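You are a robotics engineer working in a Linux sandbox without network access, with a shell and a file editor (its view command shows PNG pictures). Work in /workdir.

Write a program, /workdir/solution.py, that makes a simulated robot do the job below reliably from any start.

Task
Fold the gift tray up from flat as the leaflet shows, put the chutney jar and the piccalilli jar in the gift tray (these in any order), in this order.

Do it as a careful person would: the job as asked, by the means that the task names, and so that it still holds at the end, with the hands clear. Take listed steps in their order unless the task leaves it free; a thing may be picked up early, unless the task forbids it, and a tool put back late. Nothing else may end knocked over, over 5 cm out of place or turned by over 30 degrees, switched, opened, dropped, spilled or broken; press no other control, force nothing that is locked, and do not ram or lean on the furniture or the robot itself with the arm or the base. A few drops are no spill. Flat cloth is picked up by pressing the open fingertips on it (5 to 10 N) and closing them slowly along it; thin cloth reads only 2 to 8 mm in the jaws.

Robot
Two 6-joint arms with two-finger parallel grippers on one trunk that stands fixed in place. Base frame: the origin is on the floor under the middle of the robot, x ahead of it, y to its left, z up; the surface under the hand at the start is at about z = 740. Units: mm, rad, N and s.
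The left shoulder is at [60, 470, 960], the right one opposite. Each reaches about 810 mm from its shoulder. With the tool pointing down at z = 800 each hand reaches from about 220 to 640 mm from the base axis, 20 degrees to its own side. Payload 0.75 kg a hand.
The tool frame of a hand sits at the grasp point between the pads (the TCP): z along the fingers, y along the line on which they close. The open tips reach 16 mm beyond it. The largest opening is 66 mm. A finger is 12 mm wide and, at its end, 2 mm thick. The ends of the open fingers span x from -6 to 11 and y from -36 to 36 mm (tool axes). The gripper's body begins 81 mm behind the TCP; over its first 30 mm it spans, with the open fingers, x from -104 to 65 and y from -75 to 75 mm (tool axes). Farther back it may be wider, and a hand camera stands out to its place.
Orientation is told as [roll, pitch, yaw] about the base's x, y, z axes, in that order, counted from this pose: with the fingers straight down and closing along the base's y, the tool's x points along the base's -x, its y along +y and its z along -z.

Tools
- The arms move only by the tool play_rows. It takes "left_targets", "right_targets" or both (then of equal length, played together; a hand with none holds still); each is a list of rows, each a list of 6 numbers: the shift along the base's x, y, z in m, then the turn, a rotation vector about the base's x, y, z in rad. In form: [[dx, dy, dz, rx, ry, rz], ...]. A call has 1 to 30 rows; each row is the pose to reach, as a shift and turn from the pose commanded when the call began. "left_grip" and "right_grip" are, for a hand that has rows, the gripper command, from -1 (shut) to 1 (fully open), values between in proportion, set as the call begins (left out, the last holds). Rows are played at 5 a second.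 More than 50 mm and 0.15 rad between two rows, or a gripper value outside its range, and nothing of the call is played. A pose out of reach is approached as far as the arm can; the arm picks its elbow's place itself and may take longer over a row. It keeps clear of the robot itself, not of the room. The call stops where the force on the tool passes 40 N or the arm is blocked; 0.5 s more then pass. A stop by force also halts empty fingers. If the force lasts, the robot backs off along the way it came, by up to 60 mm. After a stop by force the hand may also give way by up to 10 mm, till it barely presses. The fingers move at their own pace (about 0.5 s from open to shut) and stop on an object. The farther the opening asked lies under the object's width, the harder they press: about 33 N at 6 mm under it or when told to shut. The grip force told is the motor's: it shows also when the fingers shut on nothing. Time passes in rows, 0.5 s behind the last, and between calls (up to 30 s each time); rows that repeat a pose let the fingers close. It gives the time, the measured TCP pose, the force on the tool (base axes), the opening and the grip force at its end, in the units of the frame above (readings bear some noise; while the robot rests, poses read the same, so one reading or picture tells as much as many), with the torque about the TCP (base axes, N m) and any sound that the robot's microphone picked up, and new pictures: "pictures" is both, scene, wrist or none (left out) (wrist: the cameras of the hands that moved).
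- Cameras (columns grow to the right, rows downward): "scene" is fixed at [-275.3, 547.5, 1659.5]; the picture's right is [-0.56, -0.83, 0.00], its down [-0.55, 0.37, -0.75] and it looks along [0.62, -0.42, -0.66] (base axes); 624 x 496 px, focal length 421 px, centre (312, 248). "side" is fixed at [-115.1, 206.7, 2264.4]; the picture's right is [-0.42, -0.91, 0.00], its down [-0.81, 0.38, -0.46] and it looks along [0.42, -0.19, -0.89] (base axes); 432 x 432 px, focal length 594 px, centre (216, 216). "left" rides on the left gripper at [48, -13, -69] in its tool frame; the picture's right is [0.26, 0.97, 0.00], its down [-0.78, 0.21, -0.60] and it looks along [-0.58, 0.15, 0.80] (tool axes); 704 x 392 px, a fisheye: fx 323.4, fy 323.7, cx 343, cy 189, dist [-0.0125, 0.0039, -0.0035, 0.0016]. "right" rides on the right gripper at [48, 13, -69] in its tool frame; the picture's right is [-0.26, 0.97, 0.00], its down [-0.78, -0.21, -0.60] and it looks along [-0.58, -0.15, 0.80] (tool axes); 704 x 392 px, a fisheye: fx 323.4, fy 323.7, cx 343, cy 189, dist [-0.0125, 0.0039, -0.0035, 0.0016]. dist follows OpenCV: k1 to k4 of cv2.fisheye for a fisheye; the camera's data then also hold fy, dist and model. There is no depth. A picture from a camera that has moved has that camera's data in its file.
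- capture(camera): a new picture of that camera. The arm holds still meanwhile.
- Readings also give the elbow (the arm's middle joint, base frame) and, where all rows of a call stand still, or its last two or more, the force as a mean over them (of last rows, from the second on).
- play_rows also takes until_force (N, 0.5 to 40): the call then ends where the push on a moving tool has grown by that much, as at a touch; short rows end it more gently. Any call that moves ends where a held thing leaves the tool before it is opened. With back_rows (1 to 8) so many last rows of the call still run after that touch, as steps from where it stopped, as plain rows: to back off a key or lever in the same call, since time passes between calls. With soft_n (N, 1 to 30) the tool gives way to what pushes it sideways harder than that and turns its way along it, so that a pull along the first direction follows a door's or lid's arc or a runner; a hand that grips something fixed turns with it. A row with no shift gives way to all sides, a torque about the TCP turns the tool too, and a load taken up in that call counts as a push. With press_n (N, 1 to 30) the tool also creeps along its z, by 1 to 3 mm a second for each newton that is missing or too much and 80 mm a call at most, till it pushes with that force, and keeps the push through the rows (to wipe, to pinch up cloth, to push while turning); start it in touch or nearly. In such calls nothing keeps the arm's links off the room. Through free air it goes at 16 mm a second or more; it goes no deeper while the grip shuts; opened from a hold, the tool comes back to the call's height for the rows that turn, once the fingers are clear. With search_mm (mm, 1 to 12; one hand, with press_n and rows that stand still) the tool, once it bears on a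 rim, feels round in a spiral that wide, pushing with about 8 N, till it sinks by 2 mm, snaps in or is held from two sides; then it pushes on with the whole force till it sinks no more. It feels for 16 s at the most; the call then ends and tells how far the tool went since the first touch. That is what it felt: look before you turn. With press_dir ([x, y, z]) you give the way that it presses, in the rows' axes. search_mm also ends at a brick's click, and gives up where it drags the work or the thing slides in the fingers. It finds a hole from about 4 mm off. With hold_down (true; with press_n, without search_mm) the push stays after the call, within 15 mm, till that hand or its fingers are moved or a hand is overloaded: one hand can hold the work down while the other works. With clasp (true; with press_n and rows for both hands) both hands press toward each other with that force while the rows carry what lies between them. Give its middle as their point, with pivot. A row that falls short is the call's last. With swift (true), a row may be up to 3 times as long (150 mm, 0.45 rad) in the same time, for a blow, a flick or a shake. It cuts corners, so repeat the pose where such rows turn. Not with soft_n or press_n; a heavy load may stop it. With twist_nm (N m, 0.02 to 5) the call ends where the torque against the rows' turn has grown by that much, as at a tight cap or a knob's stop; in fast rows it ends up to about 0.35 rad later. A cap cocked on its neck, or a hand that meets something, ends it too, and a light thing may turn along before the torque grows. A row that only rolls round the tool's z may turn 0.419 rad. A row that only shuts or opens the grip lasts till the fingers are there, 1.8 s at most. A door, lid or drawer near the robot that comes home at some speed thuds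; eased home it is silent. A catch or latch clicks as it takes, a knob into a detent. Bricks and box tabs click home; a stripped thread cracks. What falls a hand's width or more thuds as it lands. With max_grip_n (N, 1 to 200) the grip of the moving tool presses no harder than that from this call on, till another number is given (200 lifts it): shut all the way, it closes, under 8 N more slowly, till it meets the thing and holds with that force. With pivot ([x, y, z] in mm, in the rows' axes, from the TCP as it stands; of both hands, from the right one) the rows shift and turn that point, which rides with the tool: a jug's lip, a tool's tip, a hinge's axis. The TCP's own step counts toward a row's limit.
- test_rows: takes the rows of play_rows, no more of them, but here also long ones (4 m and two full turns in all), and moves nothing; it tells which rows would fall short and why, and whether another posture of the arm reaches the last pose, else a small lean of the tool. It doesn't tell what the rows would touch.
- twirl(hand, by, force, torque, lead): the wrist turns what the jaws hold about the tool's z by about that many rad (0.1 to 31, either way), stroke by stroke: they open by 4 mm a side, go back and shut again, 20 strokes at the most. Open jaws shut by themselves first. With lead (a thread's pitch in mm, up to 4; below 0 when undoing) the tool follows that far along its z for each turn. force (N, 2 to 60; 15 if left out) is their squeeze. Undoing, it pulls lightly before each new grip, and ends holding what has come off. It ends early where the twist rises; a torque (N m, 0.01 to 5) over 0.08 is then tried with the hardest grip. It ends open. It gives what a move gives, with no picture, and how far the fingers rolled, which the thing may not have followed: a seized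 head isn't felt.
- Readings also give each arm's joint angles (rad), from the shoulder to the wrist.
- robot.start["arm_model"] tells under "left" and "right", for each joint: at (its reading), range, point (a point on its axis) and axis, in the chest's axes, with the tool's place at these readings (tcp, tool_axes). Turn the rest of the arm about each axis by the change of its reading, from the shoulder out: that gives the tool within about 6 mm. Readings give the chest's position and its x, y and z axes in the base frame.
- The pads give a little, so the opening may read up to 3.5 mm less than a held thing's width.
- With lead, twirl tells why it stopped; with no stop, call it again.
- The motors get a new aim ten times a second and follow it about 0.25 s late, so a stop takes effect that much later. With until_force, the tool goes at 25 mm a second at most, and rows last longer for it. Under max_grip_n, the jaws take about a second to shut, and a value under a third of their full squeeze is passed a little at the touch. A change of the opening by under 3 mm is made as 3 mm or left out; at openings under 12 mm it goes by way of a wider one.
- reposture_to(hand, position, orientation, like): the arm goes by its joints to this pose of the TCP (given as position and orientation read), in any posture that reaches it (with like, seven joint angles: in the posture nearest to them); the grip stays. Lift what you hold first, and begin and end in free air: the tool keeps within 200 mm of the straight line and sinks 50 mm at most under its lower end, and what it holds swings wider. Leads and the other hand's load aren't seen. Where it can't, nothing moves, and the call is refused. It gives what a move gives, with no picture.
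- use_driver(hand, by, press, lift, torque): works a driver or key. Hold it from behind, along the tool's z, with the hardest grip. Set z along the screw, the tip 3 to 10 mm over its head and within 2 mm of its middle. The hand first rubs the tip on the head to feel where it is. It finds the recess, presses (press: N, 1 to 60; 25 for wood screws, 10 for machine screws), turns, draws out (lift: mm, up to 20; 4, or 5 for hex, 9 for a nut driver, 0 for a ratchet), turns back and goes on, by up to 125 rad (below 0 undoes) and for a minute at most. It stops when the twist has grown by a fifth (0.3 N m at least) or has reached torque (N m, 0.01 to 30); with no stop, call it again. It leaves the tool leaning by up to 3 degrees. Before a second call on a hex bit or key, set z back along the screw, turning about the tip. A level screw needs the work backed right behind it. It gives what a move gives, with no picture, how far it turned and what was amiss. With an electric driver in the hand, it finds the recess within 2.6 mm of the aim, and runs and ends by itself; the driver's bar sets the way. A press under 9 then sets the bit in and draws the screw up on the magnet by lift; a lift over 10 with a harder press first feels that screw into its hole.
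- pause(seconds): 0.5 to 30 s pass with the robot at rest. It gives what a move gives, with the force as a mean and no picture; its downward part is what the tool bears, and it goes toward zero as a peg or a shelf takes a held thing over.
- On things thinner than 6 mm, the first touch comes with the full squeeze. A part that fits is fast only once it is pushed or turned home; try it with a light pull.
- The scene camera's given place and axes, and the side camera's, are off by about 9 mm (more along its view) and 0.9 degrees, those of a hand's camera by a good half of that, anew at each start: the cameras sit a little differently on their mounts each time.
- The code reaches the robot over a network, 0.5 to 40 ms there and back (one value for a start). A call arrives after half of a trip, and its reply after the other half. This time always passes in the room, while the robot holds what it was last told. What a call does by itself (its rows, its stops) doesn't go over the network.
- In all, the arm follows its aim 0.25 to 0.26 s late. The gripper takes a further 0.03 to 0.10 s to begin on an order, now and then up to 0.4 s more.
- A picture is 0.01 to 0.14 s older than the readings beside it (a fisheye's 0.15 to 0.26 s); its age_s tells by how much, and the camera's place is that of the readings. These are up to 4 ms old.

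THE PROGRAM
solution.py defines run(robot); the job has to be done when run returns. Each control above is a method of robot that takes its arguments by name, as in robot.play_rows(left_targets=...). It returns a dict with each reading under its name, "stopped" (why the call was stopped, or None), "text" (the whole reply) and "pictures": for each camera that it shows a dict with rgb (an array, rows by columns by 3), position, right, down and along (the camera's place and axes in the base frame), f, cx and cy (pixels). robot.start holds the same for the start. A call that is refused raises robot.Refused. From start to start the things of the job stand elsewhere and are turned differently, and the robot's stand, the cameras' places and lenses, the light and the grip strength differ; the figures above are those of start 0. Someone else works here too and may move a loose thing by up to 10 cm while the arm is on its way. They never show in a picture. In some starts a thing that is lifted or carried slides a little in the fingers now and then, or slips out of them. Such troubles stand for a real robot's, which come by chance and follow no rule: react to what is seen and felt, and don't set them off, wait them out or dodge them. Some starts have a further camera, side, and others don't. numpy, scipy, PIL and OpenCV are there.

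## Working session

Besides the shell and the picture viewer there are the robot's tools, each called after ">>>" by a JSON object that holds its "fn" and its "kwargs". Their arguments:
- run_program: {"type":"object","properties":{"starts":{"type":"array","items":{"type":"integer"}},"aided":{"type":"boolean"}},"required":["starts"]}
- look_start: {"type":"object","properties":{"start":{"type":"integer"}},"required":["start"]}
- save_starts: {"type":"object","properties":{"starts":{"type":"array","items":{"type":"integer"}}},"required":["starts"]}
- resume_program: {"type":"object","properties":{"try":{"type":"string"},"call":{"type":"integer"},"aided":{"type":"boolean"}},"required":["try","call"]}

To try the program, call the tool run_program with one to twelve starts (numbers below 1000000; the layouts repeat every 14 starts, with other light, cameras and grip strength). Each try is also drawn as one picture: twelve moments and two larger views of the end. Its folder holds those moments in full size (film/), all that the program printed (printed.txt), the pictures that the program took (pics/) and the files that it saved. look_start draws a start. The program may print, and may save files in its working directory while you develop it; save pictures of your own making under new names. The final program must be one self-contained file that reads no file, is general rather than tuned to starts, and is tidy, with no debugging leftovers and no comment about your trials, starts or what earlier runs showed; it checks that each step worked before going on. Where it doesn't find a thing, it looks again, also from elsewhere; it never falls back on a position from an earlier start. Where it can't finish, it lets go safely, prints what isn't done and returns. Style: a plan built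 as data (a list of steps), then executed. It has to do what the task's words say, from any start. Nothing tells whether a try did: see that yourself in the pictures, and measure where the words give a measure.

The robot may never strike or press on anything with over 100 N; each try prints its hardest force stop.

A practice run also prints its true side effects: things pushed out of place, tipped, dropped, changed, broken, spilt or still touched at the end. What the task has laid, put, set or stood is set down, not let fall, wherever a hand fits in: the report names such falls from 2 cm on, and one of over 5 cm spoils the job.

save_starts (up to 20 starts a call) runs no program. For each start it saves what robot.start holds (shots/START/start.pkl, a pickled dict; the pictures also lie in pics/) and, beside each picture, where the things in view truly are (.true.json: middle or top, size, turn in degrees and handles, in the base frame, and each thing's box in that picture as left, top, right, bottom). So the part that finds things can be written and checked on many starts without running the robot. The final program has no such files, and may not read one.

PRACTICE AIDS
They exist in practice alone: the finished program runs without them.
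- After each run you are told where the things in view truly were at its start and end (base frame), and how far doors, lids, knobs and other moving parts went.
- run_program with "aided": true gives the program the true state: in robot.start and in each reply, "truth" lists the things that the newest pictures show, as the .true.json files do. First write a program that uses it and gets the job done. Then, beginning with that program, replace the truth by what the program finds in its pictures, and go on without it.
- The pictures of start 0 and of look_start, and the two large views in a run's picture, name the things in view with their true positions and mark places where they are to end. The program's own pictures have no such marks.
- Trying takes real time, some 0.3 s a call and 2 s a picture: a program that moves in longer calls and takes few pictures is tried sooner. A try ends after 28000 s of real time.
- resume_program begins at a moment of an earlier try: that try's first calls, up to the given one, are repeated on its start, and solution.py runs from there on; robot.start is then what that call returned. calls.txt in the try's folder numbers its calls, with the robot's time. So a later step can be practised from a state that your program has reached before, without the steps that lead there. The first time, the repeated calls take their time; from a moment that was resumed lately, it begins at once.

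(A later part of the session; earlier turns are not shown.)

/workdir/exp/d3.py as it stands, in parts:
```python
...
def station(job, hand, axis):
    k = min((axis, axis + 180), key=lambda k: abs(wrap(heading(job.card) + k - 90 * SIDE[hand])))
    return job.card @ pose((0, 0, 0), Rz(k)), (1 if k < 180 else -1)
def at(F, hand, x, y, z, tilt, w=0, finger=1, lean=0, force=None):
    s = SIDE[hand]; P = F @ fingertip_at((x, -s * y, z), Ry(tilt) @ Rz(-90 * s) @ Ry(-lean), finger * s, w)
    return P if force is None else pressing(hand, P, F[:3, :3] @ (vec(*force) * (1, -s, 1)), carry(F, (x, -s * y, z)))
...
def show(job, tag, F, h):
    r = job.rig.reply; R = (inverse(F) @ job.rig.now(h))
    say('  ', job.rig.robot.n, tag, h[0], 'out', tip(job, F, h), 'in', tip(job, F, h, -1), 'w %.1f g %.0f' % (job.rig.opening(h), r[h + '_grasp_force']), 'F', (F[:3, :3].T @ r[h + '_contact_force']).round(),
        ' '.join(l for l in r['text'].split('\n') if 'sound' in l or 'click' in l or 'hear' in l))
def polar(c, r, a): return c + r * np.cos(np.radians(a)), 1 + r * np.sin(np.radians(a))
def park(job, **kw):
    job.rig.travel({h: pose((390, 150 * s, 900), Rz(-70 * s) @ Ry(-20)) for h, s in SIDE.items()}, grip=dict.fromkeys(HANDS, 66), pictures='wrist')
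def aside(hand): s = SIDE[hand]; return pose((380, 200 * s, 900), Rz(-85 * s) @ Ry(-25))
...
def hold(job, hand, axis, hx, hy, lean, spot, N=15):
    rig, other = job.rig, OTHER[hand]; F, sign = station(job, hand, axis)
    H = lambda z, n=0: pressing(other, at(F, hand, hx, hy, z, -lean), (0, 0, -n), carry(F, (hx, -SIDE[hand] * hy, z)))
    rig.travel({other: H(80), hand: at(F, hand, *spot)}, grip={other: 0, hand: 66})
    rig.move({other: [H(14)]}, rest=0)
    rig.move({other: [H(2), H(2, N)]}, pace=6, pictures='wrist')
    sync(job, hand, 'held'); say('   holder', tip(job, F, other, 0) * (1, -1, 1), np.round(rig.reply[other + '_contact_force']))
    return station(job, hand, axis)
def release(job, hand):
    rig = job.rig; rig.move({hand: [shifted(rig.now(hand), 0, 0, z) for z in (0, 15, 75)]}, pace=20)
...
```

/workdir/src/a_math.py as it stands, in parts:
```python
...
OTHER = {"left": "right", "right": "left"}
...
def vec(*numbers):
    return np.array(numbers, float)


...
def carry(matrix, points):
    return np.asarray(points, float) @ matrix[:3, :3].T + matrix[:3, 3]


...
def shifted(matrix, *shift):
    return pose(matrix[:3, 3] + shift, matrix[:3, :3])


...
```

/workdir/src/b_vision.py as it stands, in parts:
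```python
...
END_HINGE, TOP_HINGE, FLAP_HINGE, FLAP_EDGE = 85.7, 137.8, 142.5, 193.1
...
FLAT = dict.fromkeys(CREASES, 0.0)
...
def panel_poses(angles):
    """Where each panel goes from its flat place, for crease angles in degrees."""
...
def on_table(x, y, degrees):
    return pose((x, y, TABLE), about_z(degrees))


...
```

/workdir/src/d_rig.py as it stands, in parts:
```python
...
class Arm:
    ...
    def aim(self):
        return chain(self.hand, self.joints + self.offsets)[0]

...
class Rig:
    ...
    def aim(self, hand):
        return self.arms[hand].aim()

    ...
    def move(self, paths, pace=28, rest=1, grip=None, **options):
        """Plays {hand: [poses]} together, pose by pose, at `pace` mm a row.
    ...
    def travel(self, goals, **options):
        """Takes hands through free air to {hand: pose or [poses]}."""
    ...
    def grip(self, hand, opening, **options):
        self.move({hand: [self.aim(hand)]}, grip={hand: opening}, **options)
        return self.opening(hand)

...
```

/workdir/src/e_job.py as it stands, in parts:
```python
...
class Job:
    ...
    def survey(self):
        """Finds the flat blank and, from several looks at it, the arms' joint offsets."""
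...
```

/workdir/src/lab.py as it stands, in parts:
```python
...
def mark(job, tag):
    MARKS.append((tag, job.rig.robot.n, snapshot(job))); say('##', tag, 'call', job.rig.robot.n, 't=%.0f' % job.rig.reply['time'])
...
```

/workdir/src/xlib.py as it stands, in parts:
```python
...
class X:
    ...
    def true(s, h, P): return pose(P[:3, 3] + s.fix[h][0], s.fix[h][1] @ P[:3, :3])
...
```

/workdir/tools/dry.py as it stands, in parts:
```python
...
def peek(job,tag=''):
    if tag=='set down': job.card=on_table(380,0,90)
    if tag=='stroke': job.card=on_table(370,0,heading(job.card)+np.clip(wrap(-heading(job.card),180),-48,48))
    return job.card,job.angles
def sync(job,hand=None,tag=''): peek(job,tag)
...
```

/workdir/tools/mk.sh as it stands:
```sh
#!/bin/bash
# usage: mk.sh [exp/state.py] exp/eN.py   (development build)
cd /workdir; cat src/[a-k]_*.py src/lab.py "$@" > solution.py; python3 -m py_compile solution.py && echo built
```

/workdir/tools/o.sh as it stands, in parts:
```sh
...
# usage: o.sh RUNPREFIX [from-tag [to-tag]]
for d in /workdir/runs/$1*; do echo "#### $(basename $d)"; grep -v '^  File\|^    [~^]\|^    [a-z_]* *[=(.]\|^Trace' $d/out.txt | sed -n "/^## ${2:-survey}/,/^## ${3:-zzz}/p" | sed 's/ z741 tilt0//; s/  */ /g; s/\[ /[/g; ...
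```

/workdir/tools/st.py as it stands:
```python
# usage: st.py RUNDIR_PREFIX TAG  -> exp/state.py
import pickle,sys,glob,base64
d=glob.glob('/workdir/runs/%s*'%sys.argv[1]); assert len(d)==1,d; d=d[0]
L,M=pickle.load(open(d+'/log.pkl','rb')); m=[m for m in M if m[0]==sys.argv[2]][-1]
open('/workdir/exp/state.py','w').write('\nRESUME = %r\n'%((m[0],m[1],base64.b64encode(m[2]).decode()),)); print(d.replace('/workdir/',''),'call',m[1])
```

View /workdir/runs/025_start9/film.png

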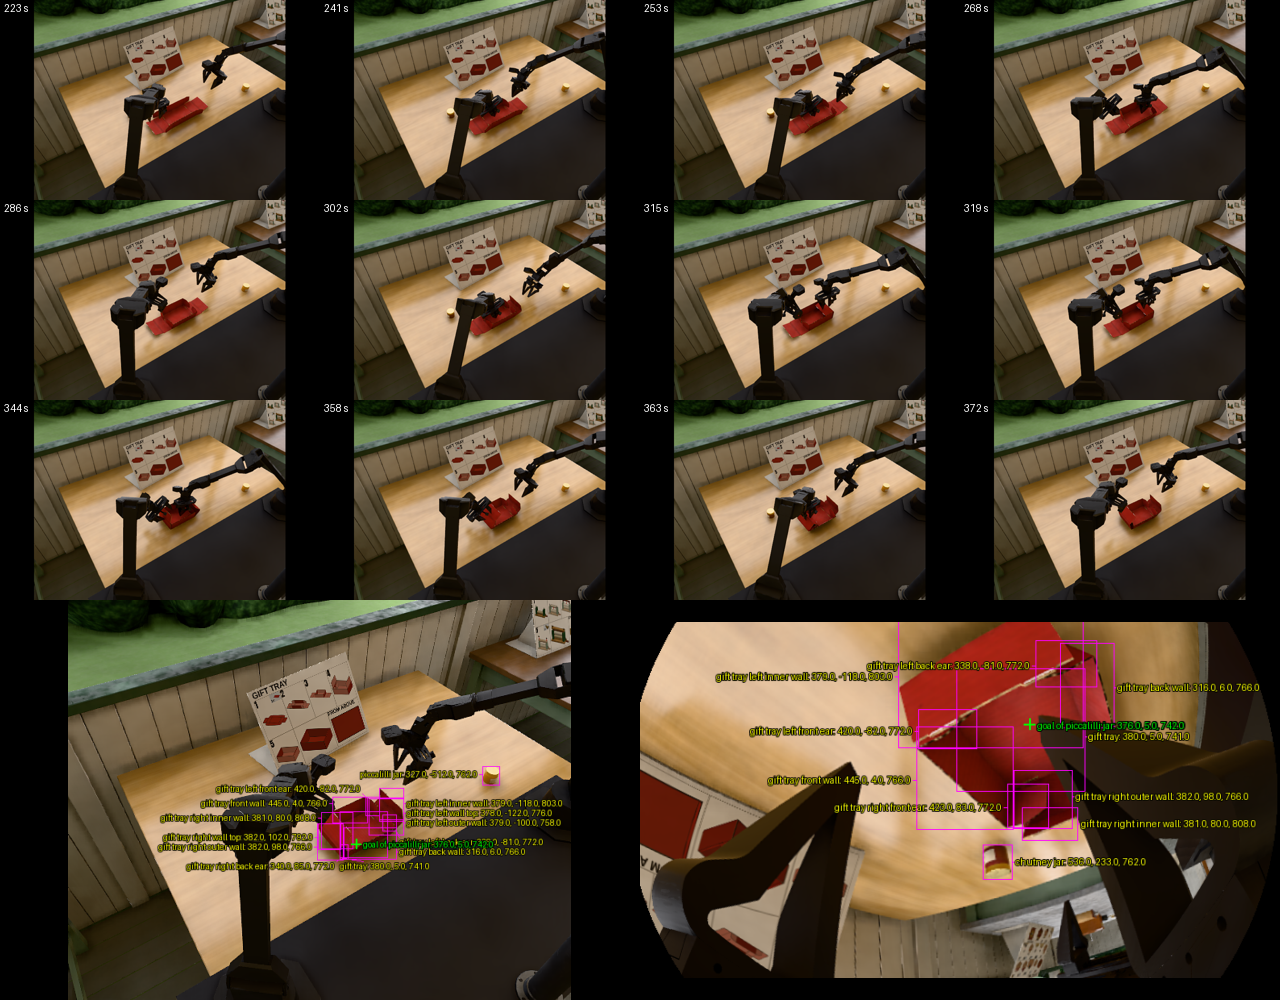

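View /workdir/start0/pics/000_scene.png

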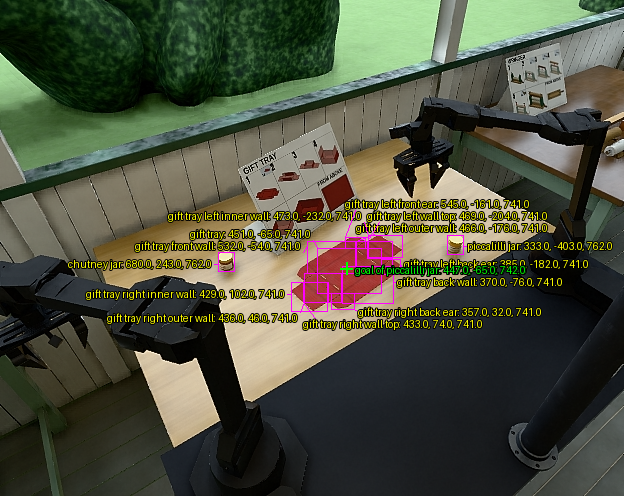

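```bash
cd /workdir
cat >> exp/d3.py <<'E'
def on_flap(E, bend, d):
    return carry(panel_poses({**FLAT, ('end', 1): E, ('top', 1): bend / 2 - 2, ('flap', 1): bend / 2 + 2})['flap', 1], vec(FLAP_HINGE + d, 0, 0))[::2]
def fold_end(job, hand, Y=25):
    rig, other = job.rig, OTHER[hand]
    F, e = hold(job, hand, 0, -28, -25, 20, (215, Y, 60, 42, 66))
    L = lambda x, z, t=42, w=66: at(F, hand, x, Y, z, t, w)
    U = lambda x, z, t=55, w=50: at(F, hand, x, Y, z, t, w, -1)
    rig.move({hand: [L(212, 20), L(208, 5)]}, pace=15, rest=1); show(job, 'low', F, hand)
    lift = [L(*on_flap(E, b, 33)) for E, b in ((12, 18), (28, 26), (44, 38), (55, 54))]
    rig.move({hand: [L(176, 6)] + lift}, pace=12, rest=1); show(job, 'lifted', F, hand); peek(job, 'lifted')
    rig.move({hand: lift[2:0:-1] + [L(165, 22), L(140, 8)]}, pace=20, rest=0); peek(job, 'back')
    rig.move({hand: [L(*polar(86.5, 38, a), t) for a, t in ((12, 42), (35, 42), (55, 40), (73, 35), (90, 30))]}, pace=10, rest=3, pictures='wrist'); show(job, 'end up', F, hand); peek(job, 'end up')
    rig.move({hand: [L(110, 32, 35), L(150, 32), L(205, 35, 50)]}, pace=22, pictures='wrist'); sync(job, hand, 'end free'); mark(job, 'raised ' + hand)
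def roll_end(job, hand, Y=25):
    rig, other = job.rig, OTHER[hand]; F, e = station(job, hand, 0)
    L = lambda x, z, t=42, w=66: at(F, hand, x, Y, z, t, w)
    U = lambda x, z, t=55, w=50: at(F, hand, x, Y, z, t, w, -1)
    rig.move({hand: [U(*on_flap(30, 22, 33) + (8, 8))]}, grip={hand: 50}, rest=0)
    rig.move({hand: [U(*on_flap(E, b, 33)) for E, b in ((44, 27), (62, 42), (73, 60))]}, pace=12, rest=1); show(job, 'push', F, hand); peek(job, 'push')
    rig.move({hand: [U(*on_flap(75, 80, 33), 53), L(87.5, 23, 43, 50)]}, pace=10, rest=1); show(job, 'level', F, hand); peek(job, 'level')
    for t, w in ((34, 44), (23, 37), (11, 30), (2, 23), (0, 15)):
        rig.move({hand: [L(87.5, 23, t, w)]}, grip={hand: w}, pace=8, rest=0); show(job, 'close', F, hand); peek(job, 'w %d' % w)
    rig.move({hand: [L(87, 22, 0, 7)]}, grip={hand: 0}, max_grip_n=14, rest=5); show(job, 'pinch', F, hand); peek(job, 'pinched')
    rig.grip(hand, 0, max_grip_n=200, rest=3); show(job, 'hard', F, hand); peek(job, 'pinched')
    rig.grip(hand, 30, rest=2); peek(job, 'opened'); rig.move({hand: [shifted(rig.aim(hand), 0, 0, 70)]}); rig.travel({hand: aside(hand)}); release(job, other); park(job); sync(job, hand, 'rolled')
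E
cat > exp/e16.py <<'E'
def experiment(job):
    if job.card is None: job.survey(); job.card = on_table(380, 0, 90)
    for hand in ('right', 'left'):
        fold_end(job, hand)
        roll_end(job, hand); mark(job, 'rolled ' + hand)
E
tools/mk.sh exp/d3.py exp/e16.py; python3 tools/dry.py 380 0 90; python3 tools/st.py 025_start9 ears; tail -5 runs/025_start9/calls.txt; grep -n "^ *170" runs/025_start9/calls.txt
```

```text
built
## raised right call 10 t=27
## rolled right call 25 t=49
## raised left call 33 t=68
## rolled left call 48 t=91
runs/025_start9 call 170
230 366.1 s capture
231 367.7 s play_rows
232 369.0 s play_rows
233 372.0 s play_rows
234 372.0 s capture
170:170 286.3 s capture
```

```bash
cd /workdir; tools/mk.sh exp/state.py exp/d3.py exp/e16.py
```

```text
built
```

>>> {"fn": "resume_program", "kwargs": {"try": "025_start9", "call": 170, "aided": true}}

```text
start 9: the program ran to its end; ended at 375 s after 80 calls; force stops 0; side effects: none; picture: runs/026_start9/film.png
truly, at the start (base frame, mm): gift tray middle [444.0, -152.0, 741.0], turned 81.0 degrees; chutney jar middle [536.0, 233.0, 762.0], turned 99.0 degrees; gift tray inside top [440.0, -152.0, 742.0], turned 81.0 degrees; piccalilli jar middle [327.0, -512.0, 762.0], turned -21.0 degrees; gift tray left inner wall middle [419.0, -319.0, 741.0], turned to -0.0 degrees (shut 90.0, open 0.0); gift tray left wall top middle [423.0, -291.0, 741.0], turned to -0.0 degrees (shut 90.0, open 0.0); gift tray left outer wall middle [427.0, -263.0, 741.0], turned to 0.0 degrees (shut 90.0, open 0.0); gift tray left back ear middle [348.0, -247.0, 741.0], turned to 0.0 degrees (shut 90.0, open 0.0); gift tray left front ear middle [507.0, -271.0, 741.0], turned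 to -0.0 degrees (shut 90.0, open 0.0); gift tray back wall middle [363.0, -140.0, 741.0], turned to -0.0 degrees (shut 90.0, open 0.0); gift tray front wall middle [526.0, -165.0, 741.0], turned to -0.0 degrees (shut 90.0, open 0.0); gift tray right outer wall middle [462.0, -42.0, 741.0], turned to 0.0 degrees (shut 90.0, open 0.0); gift tray right back ear middle [381.0, -34.0, 741.0], turned to -0.0 degrees (shut 90.0, open 0.0)
truly, at the end (base frame, mm): gift tray middle [381.0, 1.0, 741.0], turned 91.0 degrees; chutney jar middle [536.0, 233.0, 762.0], turned 99.0 degrees; gift tray inside top [377.0, 1.0, 742.0], turned 91.0 degrees; piccalilli jar middle [327.0, -512.0, 762.0], turned -21.0 degrees; gift tray left inner wall middle [382.0, -115.0, 809.0], turned to 43.9 degrees (shut 90.0, open 0.0); gift tray right inner wall middle [380.0, 100.0, 814.0], turned to 45.3 degrees (shut 90.0, open 0.0); gift tray right wall top middle [379.0, 112.0, 789.0], turned to 11.3 degrees (shut 90.0, open 0.0); gift tray left wall top middle [382.0, -120.0, 782.0], turned to 12.6 degrees (shut 90.0, open 0.0); gift tray right front ear middle [421.0, 88.0, 772.0], turned to 82.3 degrees (shut 90.0, open 0.0); gift tray right outer wall middle [380.0, 99.0, 764.0], turned to 62.1 degrees (shut 90.0, open 0.0); gift tray left front ear middle [423.0, -86.0, 772.0], turned to 80.6 degrees (shut 90.0, open 0.0); gift tray left outer wall middle [382.0, -102.0, 761.0], turned to 48.2 degrees (shut 90.0, open 0.0); gift tray left back ear middle [340.0, -88.0, 772.0], turned to 78.1 degrees (shut 90.0, open 0.0); gift tray right back ear middle [339.0, 87.0, 772.0], turned to 83.2 degrees (shut 90.0, open 0.0); gift tray front wall middle [446.0, 2.0, 766.0], turned to 70.4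 degrees (shut 90.0, open 0.0); gift tray back wall middle [316.0, 0.0, 766.0], turned to 70.6 degrees (shut 90.0, open 0.0)
truly, parts that move: gift tray left inner wall turns from 90 (shut) to 0 (open) degrees: -0 at the start, -0 to 91.9 on the way, 43.9 at the end; gift tray left wall top turns from 90 (shut) to 0 (open) degrees: -0 at the start, -0 to 32.1 on the way, 12.6 at the end; gift tray left outer wall turns from 90 (shut) to 0 (open) degrees: 0 at the start, 0 to 103.8 on the way, 48.2 at the end; gift tray left back ear turns from 90 (shut) to 0 (open) degrees: 0 at the start, -7.8 to 151.9 on the way, 78.1 at the end; gift tray left front ear turns from 90 (shut) to 0 (open) degrees: -0 at the start, -8.1 to 156.8 on the way, 80.6 at the end; gift tray back wall turns from 90 (shut) to 0 (open) degrees: -0 at the start, -0 to 87.1 on the way, 70.6 at the end; gift tray front wall turns from 90 (shut) to 0 (open) degrees: -0 at the start, -0 to 86.5 on the way, 70.4 at the end; gift tray right outer wall turns from 90 (shut) to 0 (open) degrees: 0 at the start, 0 to 109.9 on the way, 62.1 at the end
```

```bash
cd /workdir; cat runs/026_start9/out.txt | sed 's/z741 tilt0 //' | cut -c1-170
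```

```text
   T 174 held [383.7  -0. ] 90 e--=81 e-+=78 e+-=79 e++=82 F-=15 F+=14 W-=78 W+=78
     fit right 67 0.82 [ 0.5 -0.8  0.4  0.  -0.  -0.4]
   holder [-31.4 -26.4   1.6] [ 6. -9. 20.]
   176 low r out [208.8  23.    6. ] in [159.6  23.6  50.1] w 66.1 g 0 F [ 3. -4.  2.] 
   177 lifted r out [109.5  25.6  77. ] in [ 60.   26.5 120.7] w 66.1 g 0 F [ 4. -5.  2.] 
   T 178 lifted [383.7   1. ] 90 e--=82 e-+=82 e+-=79 e++=82 E-=60 F-=29 F+=14 T-=8 W-=78 W+=78
   T 180 back [383.7   1. ] 90 e--=81 e-+=78 e+-=79 e++=82 E-=27 F-=17 F+=14 W-=78 W+=78
   181 end up r out [90.3 25.2 35.7] in [32.6 26.  68. ] w 66.1 g 0 F [ 7. -7.  2.] 
   T 182 end up [383.7   1. ] 90 e--=88 e-+=88 e+-=79 e++=82 E-=83 F-=17 F+=14 W-=78 W+=78
   T 184 end free [383.7   1. ] 90 e--=81 e-+=78 e+-=79 e++=82 E-=40 F-=17 F+=14 W-=78 W+=78
     fit right 54 0.61 [ 1.1 -1.1 -0.  -0.  -0.1 -0.5]
## raised right call 184 t=306
   186 push r out [109.2  25.4  37.7] in [80.1 25.9 78.3] w 50.0 g 0 F [ 3. -4.  3.] 
   T 187 push [382.7   1. ] 90 e--=89 e-+=89 e+-=79 e++=82 E-=89 F-=20 F+=14 T-=3 W-=78 W+=78
   188 level r out [87.2 26.8 22.7] in [50.5 27.5 56.6] w 50.0 g 0 F [ 3. -4.  4.] 
   T 189 level [382.7   1. ] 90 e--=133 e-+=132 e+-=79 e++=82 E-=104 F-=41 F+=14 T-=32 W-=74 W+=73
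   190 close r out [87.4 28.2 27.4] in [50.3 28.7 52.5] w 44.8 g 2 F [ 5. -4. 10.] 
   T 191 w 44 [382.7   1. ] 90 e--=128 e-+=127 e+-=79 e++=82 E-=102 F-=55 F+=14 T-=31 W-=73 W+=73
   192 close r out [82.5 29.6 35.8] in [48.7 29.9 51.1] w 37.1 g 1 F [ 8. -8. 17.] 
   T 193 w 37 [382.7   1. ] 90 e--=128 e-+=127 e+-=79 e++=82 E-=102 F-=62 F+=14 T-=27 W-=73 W+=73
   194 close r out [78.4 30.2 43.7] in [49.  30.2 50.4] w 30.1 g 0 F [ 9. -9. 22.] 
   T 195 w 30 [382.7   1. ] 90 e--=128 e-+=128 e+-=79 e++=82 E-=102 F-=67 F+=14 T-=24 W-=73 W+=73
   196 close r out [76.4 30.3 48.4] in [49.8 30.2 50.3] w 26.6 g 11 F [ 4. -4. 23.] 
   T 197 w 23 [382.7   1. ] 90 e--=127 e-+=127 e+-=79 e++=82 E-=102 F-=73 F+=14 T-=18 W-=73 W+=73
   198 close r out [76.7 30.2 49. ] in [51.2 30.2 50.4] w 25.5 g 26 F [ 4. -6. 24.] 
   T 199 w 15 [382.7   1. ] 90 e--=125 e-+=125 e+-=79 e++=82 E-=102 F-=84 F+=14 T-=9 W-=72 W+=72
   200 pinch r out [76.9 30.2 49.7] in [51.8 30.2 50.9] w 25.2 g 14 F [-10.   6.  16.] 
   T 201 pinched [382.7   1. ] 90 e--=124 e-+=124 e+-=79 e++=82 E-=101 F-=86 F+=14 T-=7 W-=72 W+=72
   202 hard r out [77.4 30.2 49.8] in [52.9 30.2 51. ] w 24.5 g 26 F [-7.  2. 16.] 
   T 203 pinched [382.7   1. ] 90 e--=122 e-+=122 e+-=79 e++=82 E-=101 F-=92 F+=14 T-=2 W-=72 W+=72
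   T 205 opened [382.7   1. ] 90 e--=128 e-+=127 e+-=79 e++=82 E-=102 F-=80 F+=14 T-=13 W-=73 W+=73
   T 210 rolled [381.7   3. ] 90 e--=81 e-+=78 e+-=79 e++=82 E-=57 F-=48 F+=14 T-=15 W-=70 W+=71
     fit right 105 0.77 [-1.2  0.1  1.2 -0.1 -0.2 -0.4]
## rolled right call 210 t=331
   T 214 held [381.7   3. ] 90 e--=81 e-+=78 e+-=79 e++=82 E-=42 F-=73 F+=14 T-=21 W-=70 W+=71
     fit left 84 0.98 [-0.1 -2.   1.8 -0.2  0.1 -0.3]
   holder [-30.1 -26.2   2. ] [ 3.  8. 19.]
   216 low l out [207.8  23.2   6.1] in [158.6  24.2  50.2] w 66.1 g 0 F [3. 5. 2.] 
   217 lifted l out [108.3  25.6  78.5] in [ 59.   26.7 122.5] w 66.1 g 0 F [5. 4. 1.] 
   T 218 lifted [381.7   3. ] 90 e--=81 e-+=78 e+-=79 e++=82 E-=42 E+=64 F-=73 F+=26 T-=21 T+=7 W-=70 W+=71
   T 220 back [381.7   3. ] 90 e--=81 e-+=78 e+-=82 e++=82 E-=42 E+=28 F-=73 F+=16 T-=21 W-=71 W+=71
   221 end up l out [89.7 23.7 35.9] in [32.1 24.7 68.4] w 66.1 g 0 F [5. 5. 1.] 
   T 222 end up [381.7   2. ] 90 e--=81 e-+=78 e+-=88 e++=88 E-=42 E+=86 F-=73 F+=16 T-=21 W-=71 W+=71
   T 224 end free [381.7   2. ] 90 e--=81 e-+=78 e+-=79 e++=82 E-=42 E+=40 F-=73 F+=15 T-=21 W-=71 W+=71
     fit left 62 0.79 [-1.8 -2.   1.6 -0.4  0.2 -0.7]
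## raised left call 224 t=351
   226 push l out [109.2  24.4  38.4] in [80.3 25.  79.1] w 50.0 g 0 F [4. 4. 4.] 
   T 227 push [381.7   2. ] 90 e--=81 e-+=78 e+-=90 e++=90 E-=42 E+=90 F-=73 F+=21 T-=21 T+=4 W-=71 W+=71
   228 level l out [87.6 24.9 24.4] in [50.9 25.7 58.9] w 50.4 g 1 F [2. 4. 4.] 
   T 229 level [381.7   2. ] 90 e--=81 e-+=78 e+-=136 e++=135 E-=42 E+=106 F-=73 F+=39 T-=21 T+=27 W-=72 W+=72
   230 close l out [87.3 26.1 28.2] in [50.3 26.6 53.4] w 44.8 g 1 F [6. 3. 8.] 
   T 231 w 44 [381.7   2. ] 90 e--=81 e-+=78 e+-=135 e++=134 E-=42 E+=106 F-=73 F+=54 T-=21 T+=26 W-=72 W+=72
   232 close l out [82.9 27.3 35.5] in [48.8 27.4 50.9] w 37.4 g 1 F [ 5.  5. 16.] 
   T 233 w 37 [381.7   2. ] 90 e--=81 e-+=78 e+-=139 e++=138 E-=42 E+=107 F-=73 F+=61 T-=21 T+=22 W-=73 W+=73
   234 close l out [78.1 27.5 43.1] in [48.5 27.6 50. ] w 30.4 g 0 F [ 9.  8. 22.] 
   T 235 w 30 [381.7   2. ] 90 e--=81 e-+=78 e+-=142 e++=142 E-=42 E+=108 F-=73 F+=66 T-=21 T+=19 W-=74 W+=74
   236 close l out [75.2 27.4 47.4] in [49.1 27.4 49.5] w 26.2 g 8 F [ 5.  7. 23.] 
   T 237 w 23 [381.7   2. ] 90 e--=81 e-+=78 e+-=142 e++=142 E-=42 E+=108 F-=73 F+=70 T-=21 T+=16 W-=74 W+=74
   238 close l out [74.8 27.4 48.1] in [50.1 27.4 49.5] w 24.8 g 25 F [ 2.  4. 21.] 
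   T 239 w 15 [381.7   2. ] 90 e--=81 e-+=78 e+-=140 e++=140 E-=42 E+=108 F-=73 F+=79 T-=21 T+=8 W-=73 W+=73
   240 pinch l out [75.  27.1 48.8] in [50.9 27.1 50. ] w 24.1 g 14 F [-6. -2. 14.] 
   T 241 pinched [381.7   2. ] 90 e--=81 e-+=78 e+-=138 e++=138 E-=42 E+=108 F-=73 F+=83 T-=21 T+=4 W-=72 W+=72
   242 hard l out [73.7 27.4 50.7] in [56.7 27.4 51.5] w 17.1 g 29 F [-6. -1. 18.] 
   T 243 pinched [381.7   2. ] 90 e--=81 e-+=78 e+-=140 e++=140 E-=42 E+=108 F-=73 F+=87 T-=21 W-=73 W+=73
   T 245 opened [381.7   2. ] 90 e--=81 e-+=78 e+-=149 e++=149 E-=42 E+=110 F-=73 F+=74 T-=21 T+=12 W-=76 W+=76
   T 250 rolled [380.7  -1. ] 91 e--=81 e-+=78 e+-=82 e++=83 E-=48 E+=62 F-=44 F+=45 T-=13 T+=11 W-=70 W+=71
     fit left 97 0.69 [ 0.7  1.   0.9 -0.  -0.2 -0.7]
## rolled left call 250 t=375
```

```bash
cd /workdir
python3 - <<'E'
s=open('/workdir/exp/d3.py').read()
s=s[:s.index('def fold_end')]
s+='''def fold_end(job, hand, Y=25):
    rig, other = job.rig, OTHER[hand]
    F, e = hold(job, hand, 0, -28, -25, 20, (215, Y, 60, 42, 66))
    L = lambda x, z, t=42, w=66: at(F, hand, x, Y, z, t, w)
    U = lambda x, z, t=25, w=50: at(F, hand, x, Y, z, t, w, -1)
    rig.move({hand: [L(212, 20), L(208, 5)]}, pace=15, rest=1); show(job, 'low', F, hand)
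    lift = [(172, 28), (156, 57), (134, 77), (108, 87)]
    rig.move({hand: [L(178, 6)] + [L(*p) for p in lift]}, pace=12, rest=1); show(job, 'lifted', F, hand); peek(job, 'lifted')
    rig.move({hand: [L(134, 77), L(165, 55), L(215, 30), L(228, 12, 45)]}, pace=22, rest=1, pictures='wrist'); sync(job, hand, 'back')
    rig.move({hand: [U(185, 52, 45)]}, grip={hand: 50}, rest=0)
    for pts in ([(168, 54, 45), (149, 71, 42), (127, 85, 35)], [(104, 90, 30)], [(84, 86)], [(69, 76)], [(60, 63)]):
        rig.move({hand: [U(*p) for p in pts]}, pace=12, rest=1); show(job, 'push', F, hand); peek(job, 'push')
    for x, z, t, w in ((58, 57, 22, 40), (57, 52, 15, 32), (57, 40, 3, 31), (58, 29, 0, 30), (66, 23, 0, 22), (74, 20, 0, 14)):
        rig.move({hand: [U(x, z, t, w)]}, grip={hand: w}, pace=8, rest=1); show(job, 'close', F, hand); peek(job, 'w %d' % w)
    rig.move({hand: [L(87, 20, 0, 7)]}, grip={hand: 0}, max_grip_n=14, rest=5); show(job, 'pinch', F, hand); peek(job, 'pinched')
    rig.grip(hand, 0, max_grip_n=200, rest=3); show(job, 'hard', F, hand); peek(job, 'pinched')
    rig.grip(hand, 30, rest=2); peek(job, 'opened'); rig.move({hand: [shifted(rig.aim(hand), 0, 0, 70)]}); rig.travel({hand: aside(hand)}); release(job, other); park(job); sync(job, hand, 'rolled')
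'''
open('/workdir/exp/d3.py','w').write(s)
E
cat > exp/e16.py <<'E'
def experiment(job):
    if job.card is None: job.survey(); job.card = on_table(380, 0, 90)
    for hand in ('right', 'left'):
        fold_end(job, hand); mark(job, 'rolled ' + hand)
E
tools/mk.sh exp/d3.py exp/e16.py; python3 tools/dry.py 380 0 90;  tools/mk.sh exp/state.py exp/d3.py exp/e16.py
```

```text
built
## rolled right call 27 t=49
## rolled left call 52 t=90
built
```

>>> {"fn": "resume_program", "kwargs": {"try": "025_start9", "call": 170, "aided": true}}

```text
start 9: the program ran to its end; ended at 374 s after 88 calls; force stops 0; side effects: none; picture: runs/027_start9/film.png
truly, at the start (base frame, mm): gift tray middle [444.0, -152.0, 741.0], turned 81.0 degrees; chutney jar middle [536.0, 233.0, 762.0], turned 99.0 degrees; gift tray inside top [440.0, -152.0, 742.0], turned 81.0 degrees; piccalilli jar middle [327.0, -512.0, 762.0], turned -21.0 degrees; gift tray left inner wall middle [419.0, -319.0, 741.0], turned to -0.0 degrees (shut 90.0, open 0.0); gift tray left wall top middle [423.0, -291.0, 741.0], turned to -0.0 degrees (shut 90.0, open 0.0); gift tray left outer wall middle [427.0, -263.0, 741.0], turned to 0.0 degrees (shut 90.0, open 0.0); gift tray left back ear middle [348.0, -247.0, 741.0], turned to 0.0 degrees (shut 90.0, open 0.0); gift tray left front ear middle [507.0, -271.0, 741.0], turned to -0.0 degrees (shut 90.0, open 0.0); gift tray back wall middle [363.0, -140.0, 741.0], turned to -0.0 degrees (shut 90.0, open 0.0); gift tray front wall middle [526.0, -165.0, 741.0], turned to -0.0 degrees (shut 90.0, open 0.0); gift tray right outer wall middle [462.0, -42.0, 741.0], turned to 0.0 degrees (shut 90.0, open 0.0); gift tray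 right back ear middle [381.0, -34.0, 741.0], turned to -0.0 degrees (shut 90.0, open 0.0)
truly, at the end (base frame, mm): gift tray middle [381.0, 1.0, 741.0], turned 89.0 degrees; chutney jar middle [536.0, 233.0, 762.0], turned 99.0 degrees; gift tray inside top [377.0, 1.0, 742.0], turned 89.0 degrees; piccalilli jar middle [327.0, -512.0, 762.0], turned -21.0 degrees; gift tray left inner wall middle [380.0, -104.0, 797.0], turned to 70.0 degrees (shut 90.0, open 0.0); gift tray right inner wall middle [382.0, 98.0, 799.0], turned to 63.8 degrees (shut 90.0, open 0.0); gift tray right wall top middle [382.0, 120.0, 784.0], turned to 35.1 degrees (shut 90.0, open 0.0); gift tray left wall top middle [380.0, -123.0, 779.0], turned to 28.1 degrees (shut 90.0, open 0.0); gift tray right outer wall middle [382.0, 103.0, 761.0], turned to 50.6 degrees (shut 90.0, open 0.0); gift tray right front ear middle [417.0, 88.0, 768.0], turned to 81.3 degrees (shut 90.0, open 0.0); gift tray left front ear middle [415.0, -87.0, 768.0], turned to 80.7 degrees (shut 90.0, open 0.0); gift tray left outer wall middle [380.0, -104.0, 759.0], turned to 43.6 degrees (shut 90.0, open 0.0); gift tray right back ear middle [347.0, 88.0, 768.0], turned to 82.6 degrees (shut 90.0, open 0.0); gift tray left back ear middle [345.0, -87.0, 768.0], turned to 78.9 degrees (shut 90.0, open 0.0); gift tray front wall middle [441.0, 0.0, 767.0], turned to 82.5 degrees (shut 90.0, open 0.0); gift tray back wall middle [322.0, 2.0, 767.0], turned to 82.3 degrees (shut 90.0, open 0.0)
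truly, parts that move: gift tray left inner wall turns from 90 (shut) to 0 (open) degrees: -0 at the start, -0 to 123.6 on the way, 70 at the end; gift tray left wall top turns from 90 (shut) to 0 (open) degrees: -0 at the start, -0 to 56 on the way, 28.1 at the end; gift tray left outer wall turns from 90 (shut) to 0 (open) degrees: 0 at the start, 0 to 92.4 on the way, 43.6 at the end; gift tray left back ear turns from 90 (shut) to 0 (open) degrees: 0 at the start, 0 to 100.2 on the way, 78.9 at the end; gift tray left front ear turns from 90 (shut) to 0 (open) degrees: -0 at the start, -0 to 100.2 on the way, 80.7 at the end; gift tray back wall turns from 90 (shut) to 0 (open) degrees: -0 at the start, -0 to 82.5 on the way, 82.3 at the end; gift tray front wall turns from 90 (shut) to 0 (open) degrees: -0 at the start, -0 to 82.5 on the way, 82.5 at the end; gift tray right outer wall turns from 90 (shut) to 0 (open) degrees: 0 at the start, 0 to 91.5 on the way, 50.6 at the end
```

```bash
cd /workdir; cat runs/027_start9/out.txt | sed 's/z741 tilt0 //' | cut -c1-170
```

```text
   T 174 held [383.7  -0. ] 90 e--=81 e-+=78 e+-=79 e++=82 F-=15 F+=14 W-=78 W+=78
     fit right 68 0.82 [ 0.5 -0.9  0.3 -0.  -0.1 -0.5]
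   holder [-31.4 -27.    1.6] [ 2. -6. 20.]
   176 low r out [209.3  23.1   5.7] in [159.9  23.9  49.7] w 66.1 g 0 F [ 2. -4.  2.] 
   177 lifted r out [110.8  25.4  84.8] in [ 61.1  26.4 128.3] w 66.1 g 0 F [ 5. -4.  1.] 
   T 178 lifted [383.7   1. ] 90 e--=81 e-+=81 e+-=79 e++=82 E-=58 F-=31 F+=14 T-=9 W-=78 W+=78
   T 180 back [383.7   1. ] 90 e--=81 e-+=78 e+-=79 e++=82 E-=25 F-=17 F+=14 W-=78 W+=78
     fit right 44 0.52 [ 0.6 -0.3  0.1  0.  -0.  -0.3]
   182 push r out [170.   24.7  54.2] in [128.5  25.9  82. ] w 50.0 g 0 F [ 1.  1. -4.] 
   T 183 push [383.7   1. ] 90 e--=81 e-+=78 e+-=79 e++=82 E-=52 F-=25 F+=14 T-=5 W-=78 W+=78
   184 push r out [149.7  25.1  62.9] in [106.3  25.7  87.7] w 50.0 g 0 F [ 4. -6.  2.] 
   T 185 push [383.7   1. ] 90 e--=82 e-+=82 e+-=79 e++=82 E-=64 F-=28 F+=14 T-=7 W-=78 W+=78
   186 push r out [131.4  25.6  63.7] in [85.9 26.2 84.5] w 50.0 g 0 F [ 5. -5.  1.] 
   T 187 push [383.7   1. ] 90 e--=86 e-+=86 e+-=79 e++=82 E-=78 F-=30 F+=14 T-=8 W-=78 W+=78
   188 push r out [116.6  26.3  54.3] in [71.  26.7 75. ] w 50.0 g 0 F [ 5. -5.  2.] 
   T 189 push [383.7   1. ] 90 e--=91 e-+=91 e+-=79 e++=82 E-=91 F-=31 F+=14 T-=9 W-=78 W+=78
   190 push r out [108.   26.6  42.1] in [62.5 26.9 62.8] w 50.0 g 0 F [ 4. -4.  4.] 
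   T 191 push [383.7   1. ] 90 e--=92 e-+=92 e+-=79 e++=82 E-=91 F-=49 F+=14 T-=26 W-=78 W+=78
   192 close r out [96.7 26.8 41.9] in [59.3 27.2 56.7] w 40.2 g 0 F [ 5. -5.  3.] 
   T 193 w 40 [383.7   1. ] 90 e--=100 e-+=100 e+-=79 e++=82 E-=92 F-=55 F+=14 T-=34 W-=78 W+=78
   194 close r out [90.3 27.2 43.2] in [59.2 27.4 51.4] w 32.2 g 0 F [ 5. -6.  3.] 
   T 195 w 32 [383.7   1. ] 90 e--=99 e-+=99 e+-=79 e++=82 E-=92 F-=60 F+=14 T-=43 W-=78 W+=78
   196 close r out [90.  26.6 38.1] in [57.8 26.7 39.6] w 32.2 g 0 F [ 6. -5.  3.] 
   T 197 w 31 [383.7   1. ] 90 e--=96 e-+=96 e+-=79 e++=82 E-=92 F-=77 F+=14 T-=50 W-=78 W+=78
   198 close r out [87.4 24.1 28. ] in [58.  24.1 27.7] w 29.4 g 0 F [ 6. -5.  3.] 
   T 199 w 30 [383.7   1. ] 90 e--=89 e-+=89 e+-=79 e++=82 E-=89 F-=98 F+=14 T-=44 W-=78 W+=78
   200 close r out [85.5 25.1 23.2] in [63.5 24.9 23.2] w 22.0 g 4 F [-5.  4.  9.] 
   T 201 w 22 [383.7   1. ] 90 e--=91 e-+=91 e+-=79 e++=82 E-=90 F-=111 F+=14 T-=41 W-=79 W+=79
   202 close r out [86.3 23.9 22.8] in [70.9 23.9 22.7] w 15.4 g 9 F [ 0. -2. -1.] 
   T 203 w 14 [382.7   1. ] 90 e--=89 e-+=89 e+-=79 e++=82 E-=90 F-=117 F+=14 T-=46 W-=80 W+=80
   204 pinch r out [85.9 23.7 21.9] in [77.9 23.7 21.7] w 8.0 g 12 F [-5.  4.  4.] 
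   T 205 pinched [382.7   1. ] 90 e--=90 e-+=90 e+-=79 e++=82 E-=90 F-=122 F+=14 T-=53 W-=81 W+=81
   206 hard r out [85.6 23.7 21.6] in [80.4 23.7 21.6] w 5.2 g 29 F [-4.  3. -0.] 
   T 207 pinched [382.7   1. ] 90 e--=90 e-+=90 e+-=79 e++=82 E-=90 F-=124 F+=14 T-=56 W-=82 W+=82
   T 209 opened [382.7   1. ] 90 e--=89 e-+=89 e+-=79 e++=82 E-=89 F-=114 F+=14 T-=45 W-=82 W+=82
   T 214 rolled [381.7   2. ] 90 e--=81 e-+=81 e+-=79 e++=82 E-=50 F-=70 F+=14 T-=28 W-=82 W+=82
     fit right 99 0.76 [-1.  -0.1  0.9 -0.1 -0.3 -0.5]
## rolled right call 214 t=331
   T 218 held [381.7   2. ] 90 e--=81 e-+=78 e+-=79 e++=82 E-=42 F-=85 F+=14 T-=32 W-=82 W+=82
     fit left 66 0.88 [-0.5 -2.4  0.8  0.2  0.1 -0.5]
   holder [-30.4 -28.2   2. ] [ 2.  5. 20.]
   220 low l out [207.7  23.6   5.7] in [158.4  24.5  49.7] w 66.1 g 0 F [2. 3. 3.] 
   221 lifted l out [109.8  24.4  84.3] in [ 60.3  25.3 128.2] w 66.1 g 0 F [4. 6. 1.] 
   T 222 lifted [381.7   2. ] 90 e--=81 e-+=78 e+-=83 e++=84 E-=42 E+=61 F-=85 F+=28 T-=32 T+=9 W-=80 W+=82
   T 224 back [381.7   2. ] 90 e--=81 e-+=78 e+-=79 e++=83 E-=42 E+=27 F-=85 F+=16 T-=32 W-=80 W+=82
     fit left 40 0.57 [-1.5 -3.8  1.5 -0.1  0.1 -0.6]
   226 push l out [169.8  23.6  54.2] in [128.4  25.   82.2] w 50.0 g 0 F [ 1. -0. -3.] 
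   T 227 push [381.7   1. ] 90 e--=81 e-+=78 e+-=80 e++=83 E-=42 E+=53 F-=85 F+=22 T-=32 T+=5 W-=80 W+=82
   228 push l out [149.5  23.8  61.9] in [105.9  24.6  86.4] w 50.0 g 0 F [4. 5. 2.] 
   T 229 push [381.7   1. ] 90 e--=81 e-+=78 e+-=84 e++=85 E-=42 E+=67 F-=85 F+=25 T-=32 T+=7 W-=80 W+=82
   230 push l out [130.3  23.9  63.5] in [84.9 24.6 84.4] w 50.0 g 0 F [5. 6. 1.] 
   T 231 push [381.7   1. ] 90 e--=81 e-+=78 e+-=88 e++=88 E-=42 E+=82 F-=85 F+=25 T-=32 T+=7 W-=80 W+=82
   232 push l out [115.9  24.4  54. ] in [70.4 25.  74.8] w 50.0 g 0 F [5. 6. 2.] 
   T 233 push [381.7   1. ] 90 e--=81 e-+=78 e+-=92 e++=92 E-=43 E+=91 F-=85 F+=32 T-=32 T+=12 W-=80 W+=82
   234 push l out [107.1  24.4  41.4] in [61.6 24.9 62.1] w 50.0 g 0 F [5. 4. 4.] 
   T 235 push [381.7   1. ] 90 e--=81 e-+=78 e+-=93 e++=93 E-=43 E+=91 F-=85 F+=41 T-=32 T+=37 W-=80 W+=82
   236 close l out [96.4 24.6 41. ] in [59.4 25.2 56. ] w 39.9 g 0 F [5. 4. 3.] 
   T 237 w 40 [381.7   1. ] 90 e--=81 e-+=78 e+-=96 e++=98 E-=43 E+=92 F-=85 F+=44 T-=32 T+=48 W-=80 W+=82
   238 close l out [88.6 24.5 43.5] in [57.9 24.7 51.8] w 31.8 g 0 F [4. 4. 2.] 
   T 239 w 32 [380.7   1. ] 90 e--=81 e-+=78 e+-=95 e++=96 E-=43 E+=91 F-=85 F+=44 T-=32 T+=57 W-=80 W+=82
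   240 close l out [88.3 24.1 37.5] in [56.5 24.3 39.2] w 31.8 g 0 F [6. 5. 4.] 
   T 241 w 31 [380.7   1. ] 90 e--=81 e-+=78 e+-=96 e++=94 E-=43 E+=91 F-=85 F+=56 T-=32 T+=66 W-=81 W+=82
   242 close l out [88.1 23.8 28.4] in [59.1 24.  28.4] w 29.0 g 1 F [5. 5. 3.] 
   T 243 w 30 [380.7   1. ] 90 e--=81 e-+=78 e+-=93 e++=93 E-=43 E+=90 F-=85 F+=75 T-=32 T+=66 W-=81 W+=82
   244 close l out [90.  23.3 19.6] in [67.6 23.4 19.5] w 22.4 g 0 F [-2. -1.  2.] 
   T 245 w 22 [381.7   1. ] 89 e--=81 e-+=78 e+-=89 e++=89 E-=43 E+=89 F-=85 F+=96 T-=32 T+=63 W-=82 W+=82
   246 close l out [87.6 23.3 19.1] in [75.  23.3 19. ] w 12.6 g 0 F [ 1. -2. -0.] 
   T 247 w 14 [381.7   1. ] 89 e--=81 e-+=78 e+-=90 e++=90 E-=43 E+=90 F-=85 F+=107 T-=32 T+=63 W-=82 W+=82
   248 pinch l out [87.  23.8 19.4] in [81.4 23.8 19.4] w 5.6 g 13 F [-1. -2. -1.] 
   T 249 pinched [381.7  -0. ] 89 e--=81 e-+=78 e+-=90 e++=90 E-=43 E+=90 F-=85 F+=115 T-=32 T+=65 W-=82 W+=82
   250 hard l out [86.8 23.8 19.4] in [81.6 23.8 19.4] w 5.2 g 29 F [-4. -3. -0.] 
   T 251 pinched [381.7  -0. ] 89 e--=81 e-+=79 e+-=90 e++=90 E-=43 E+=90 F-=85 F+=116 T-=32 T+=64 W-=82 W+=82
   T 253 opened [381.7  -0. ] 89 e--=81 e-+=79 e+-=89 e++=89 E-=43 E+=89 F-=85 F+=106 T-=32 T+=55 W-=82 W+=82
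   T 258 rolled [380.7  -1. ] 89 e--=81 e-+=79 e+-=81 e++=83 E-=44 E+=51 F-=70 F+=64 T-=28 T+=35 W-=82 W+=82
     fit left 84 0.66 [ 0.4  0.6  0.9 -0.2  0.2 -0.1]
## rolled left call 258 t=374
```

```bash
cd /workdir; grep "   T " runs/023_start9/out.txt | sed -n '/overbent/,$p' | sed 's/z741 tilt0 //' | cut -c1-120 | awk '{ $1="";print}' | head -50; grep "   T " runs/025_start9/out.txt | head -14| sed 's/z741 tilt0 //' | cut -c1-120; python3 - <<'E'
import json
d=json.load(open('/workdir/shots/9/pics/000_scene.true.json'))
for t in d if isinstance(d,list) else d['things']:
    if 'left' in t['name'] or t['name']=='gift tray': print(t)
E
```

```text
 73 overbent [381.8 -13. ] 2 e--=-14 e+-=-14 W-=145 W+=15
 75 dwelt [381.8 -13. ] 2 e--=-22 e+-=-22 W-=147 W+=15
 78 free [380.8 -11. ] 2 e--=-8 e+-=-8 W-=87 W+=15
 82 held [381.8 -10. ] 2 e--=-8 e+-=-8 W-=87 W+=15
 86 overbent [380.8 -11. ] 2 e--=-8 e-+=-12 e+-=-8 e++=-12 W-=87 W+=144
 88 dwelt [380.8 -11. ] 2 e--=-8 e-+=-20 e+-=-8 e++=-20 W-=87 W+=146
 91 free [380.8 -14. ] 2 e--=-8 e-+=-8 e+-=-8 e++=-8 W-=87 W+=87
 93 [380.8 -14. ] 2 e--=-8 e-+=-8 e+-=-8 e++=-8 W-=87 W+=87
 96 gripped [380.8 -12. ] 2 e--=-8 e-+=-8 e+-=-8 e++=-8 W-=87 W+=89
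 98 carried [379.7 -1. ] 90 z743 tilt1 e--=-8 e-+=-8 e+-=-8 e++=-8 W-=87 W+=90
 102 set down [379.7 -1. ] 90 e--=-8 e-+=-8 e+-=-8 e++=-8 W-=87 W+=87
 104 [379.7 -1. ] 90 e--=-8 e-+=-8 e+-=-8 e++=-8 W-=87 W+=87
 108 [378.7 -2. ] 90 e--=-8 e-+=-8 e+-=-8 e++=-8 F-=10 T-=9 W-=87 W+=87
 110 [378.7 -1. ] 90 e--=-8 e-+=-8 e+-=-8 e++=-8 W-=87 W+=87
 113 [381.7 -1. ] 89 e--=-8 e-+=-8 e+-=-8 e++=-8 F-=42 T-=2 W-=87 W+=87
 115 free [382.6 5. ] 89 e--=-8 e-+=-8 e+-=-8 e++=-8 F-=15 W-=87 W+=87
 118 [382.6 5. ] 89 e--=-8 e-+=-8 e+-=-8 e++=-8 F-=15 W-=87 W+=87
 122 [382.6 6. ] 89 e--=-8 e-+=-8 e+-=-8 e++=-8 F-=15 F+=10 T+=8 W-=87 W+=87
 124 [383.6 5. ] 89 e--=-8 e-+=-8 e+-=-8 e++=-8 F-=15 T+=2 W-=87 W+=87
 127 [386.7 3. ] 90 e--=-8 e-+=-8 e+-=-8 e++=-8 F-=15 F+=39 T+=3 W-=87 W+=87
 129 free [386.7 -2. ] 90 e--=-8 e-+=-8 e+-=-8 e++=-8 F-=15 F+=14 W-=86 W+=87
 134 held [386.7 -2. ] 90 e--=-8 e-+=-8 e+-=-8 e++=-8 F-=15 F+=14 W-=86 W+=87
 138 swept [383.7 1. ] 89 z742 tilt0 e--=28 e-+=-8 e+-=-8 e++=-8 E-=-2 F-=15 F+=14 T-=2 W-=97 W+=87
 140 ear free [369.7 -5.1] 79 e--=12 e-+=-8 e+-=-8 e++=-8 F-=15 F+=14 W-=87 W+=87
 143 swept [369.7 -5.1] 79 e--=8 e-+=-9 e+-=-8 e++=-8 F-=15 F+=14 W-=82 W+=85
 145 ear free [369.7 -5.1] 79 e--=8 e-+=-9 e+-=-8 e++=-8 F-=15 F+=14 W-=80 W+=85
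 150 held [369.7 -2.1] 79 e--=8 e-+=-9 e+-=-8 e++=-8 F-=15 F+=14 W-=80 W+=85
   T 132  [386.7  -2. ] 90 e--=-8 e-+=-8 e+-=-8 e++=-8 F-=15 F+=14 W-=86 W+=87
   T 135 propped [386.7  -1. ] 90 e--=-8 e-+=-8 e+-=-8 e++=-8 F-=15 F+=14 W-=78 W+=87
   T 137 swept [386.7  -1. ] 90 e--=157 e-+=-8 e+-=-8 e++=-8 F-=15 F+=14 W-=78 W+=87
   T 140 ear free [386.7   2. ] 90 e--=81 e-+=-8 e+-=-8 e++=-8 F-=15 F+=14 W-=78 W+=87
   T 143 propped [385.7   2. ] 90 e--=81 e-+=-8 e+-=-8 e++=-8 F-=15 F+=14 W-=78 W+=85
   T 145 swept [385.7   2. ] 90 e--=81 e-+=152 e+-=-8 e++=-8 F-=15 F+=14 W-=78 W+=77
   T 148 ear free [384.7   4. ] 90 e--=81 e-+=78 e+-=-8 e++=-8 F-=15 F+=14 W-=78 W+=78
   T 151  [384.7   4. ] 90 e--=81 e-+=78 e+-=-8 e++=-8 F-=15 F+=14 W-=78 W+=78
   T 154 propped [385.7   4. ] 90 e--=81 e-+=78 e+-=-8 e++=-8 F-=15 F+=14 W-=78 W+=78
   T 156 swept [385.7   4. ] 90 e--=81 e-+=78 e+-=154 e++=-8 F-=15 F+=14 W-=78 W+=78
   T 159 ear free [384.7   3. ] 90 e--=81 e-+=78 e+-=79 e++=-8 F-=15 F+=14 W-=78 W+=78
   T 162 propped [384.7   3. ] 90 e--=81 e-+=78 e+-=79 e++=-8 F-=15 F+=14 W-=78 W+=78
   T 164 swept [384.7   3. ] 90 e--=81 e-+=78 e+-=79 e++=160 F-=15 F+=14 W-=78 W+=78
   T 167 ear free [383.7  -0. ] 90 e--=81 e-+=78 e+-=79 e++=82 F-=15 F+=14 W-=78 W+=78
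{'name': 'gift tray', 'centre': [444.0, -152.0, 741.0], 'size': [171.0, 112.0, 2.0], 'yaw': 81.0, 'tilt': 0, 'foot_top_z': [740.0, 742.0], 'box': [352, 226, 432, 273]}
{'name': 'gift tray left inner wall', 'centre': [419.0, -319.0, 741.0], 'handles': [[416.0, -336.0, 741.0]], 'moves': 'turns', 'axis': [-0.99, 0.15, 0.0], 'pivot': [423.0, -293.0, 741.0], 'now': -0.0, 'shut_open': [90.0, 0.0], 'box': [427, 216, 465, 246]}
{'name': 'gift tray left wall top', 'centre': [423.0, -291.0, 741.0], 'moves': 'turns', 'axis': [-0.99, 0.15, 0.0], 'pivot': [423.0, -289.0, 741.0], 'now': -0.0, 'shut_open': [90.0, 0.0], 'box': [426, 220, 449, 246]}
{'name': 'gift tray left outer wall', 'centre': [427.0, -263.0, 741.0], 'moves': 'turns', 'axis': [-0.99, 0.15, 0.0], 'pivot': [431.0, -237.0, 741.0], 'now': 0.0, 'shut_open': [90.0, 0.0], 'box': [408, 220, 449, 253]}
{'name': 'gift tray left back ear', 'centre': [348.0, -247.0, 741.0], 'handles': [[349.0, -267.0, 741.0]], 'moves': 'turns', 'axis': [-0.99, 0.15, 0.0], 'pivot': [350.0, -222.0, 741.0], 'now': 0.0, 'shut_open': [90.0, 0.0], 'box': [432, 248, 456, 266]}
{'name': 'gift tray left front ear', 'centre': [507.0, -271.0, 741.0], 'handles': [[501.0, -290.0, 741.0]], 'moves': 'turns', 'axis': [-0.99, 0.15, 0.0], 'pivot': [513.0, -247.0, 741.0], 'now': -0.0, 'shut_open': [90.0, 0.0], 'box': [398, 212, 423, 225]}
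```

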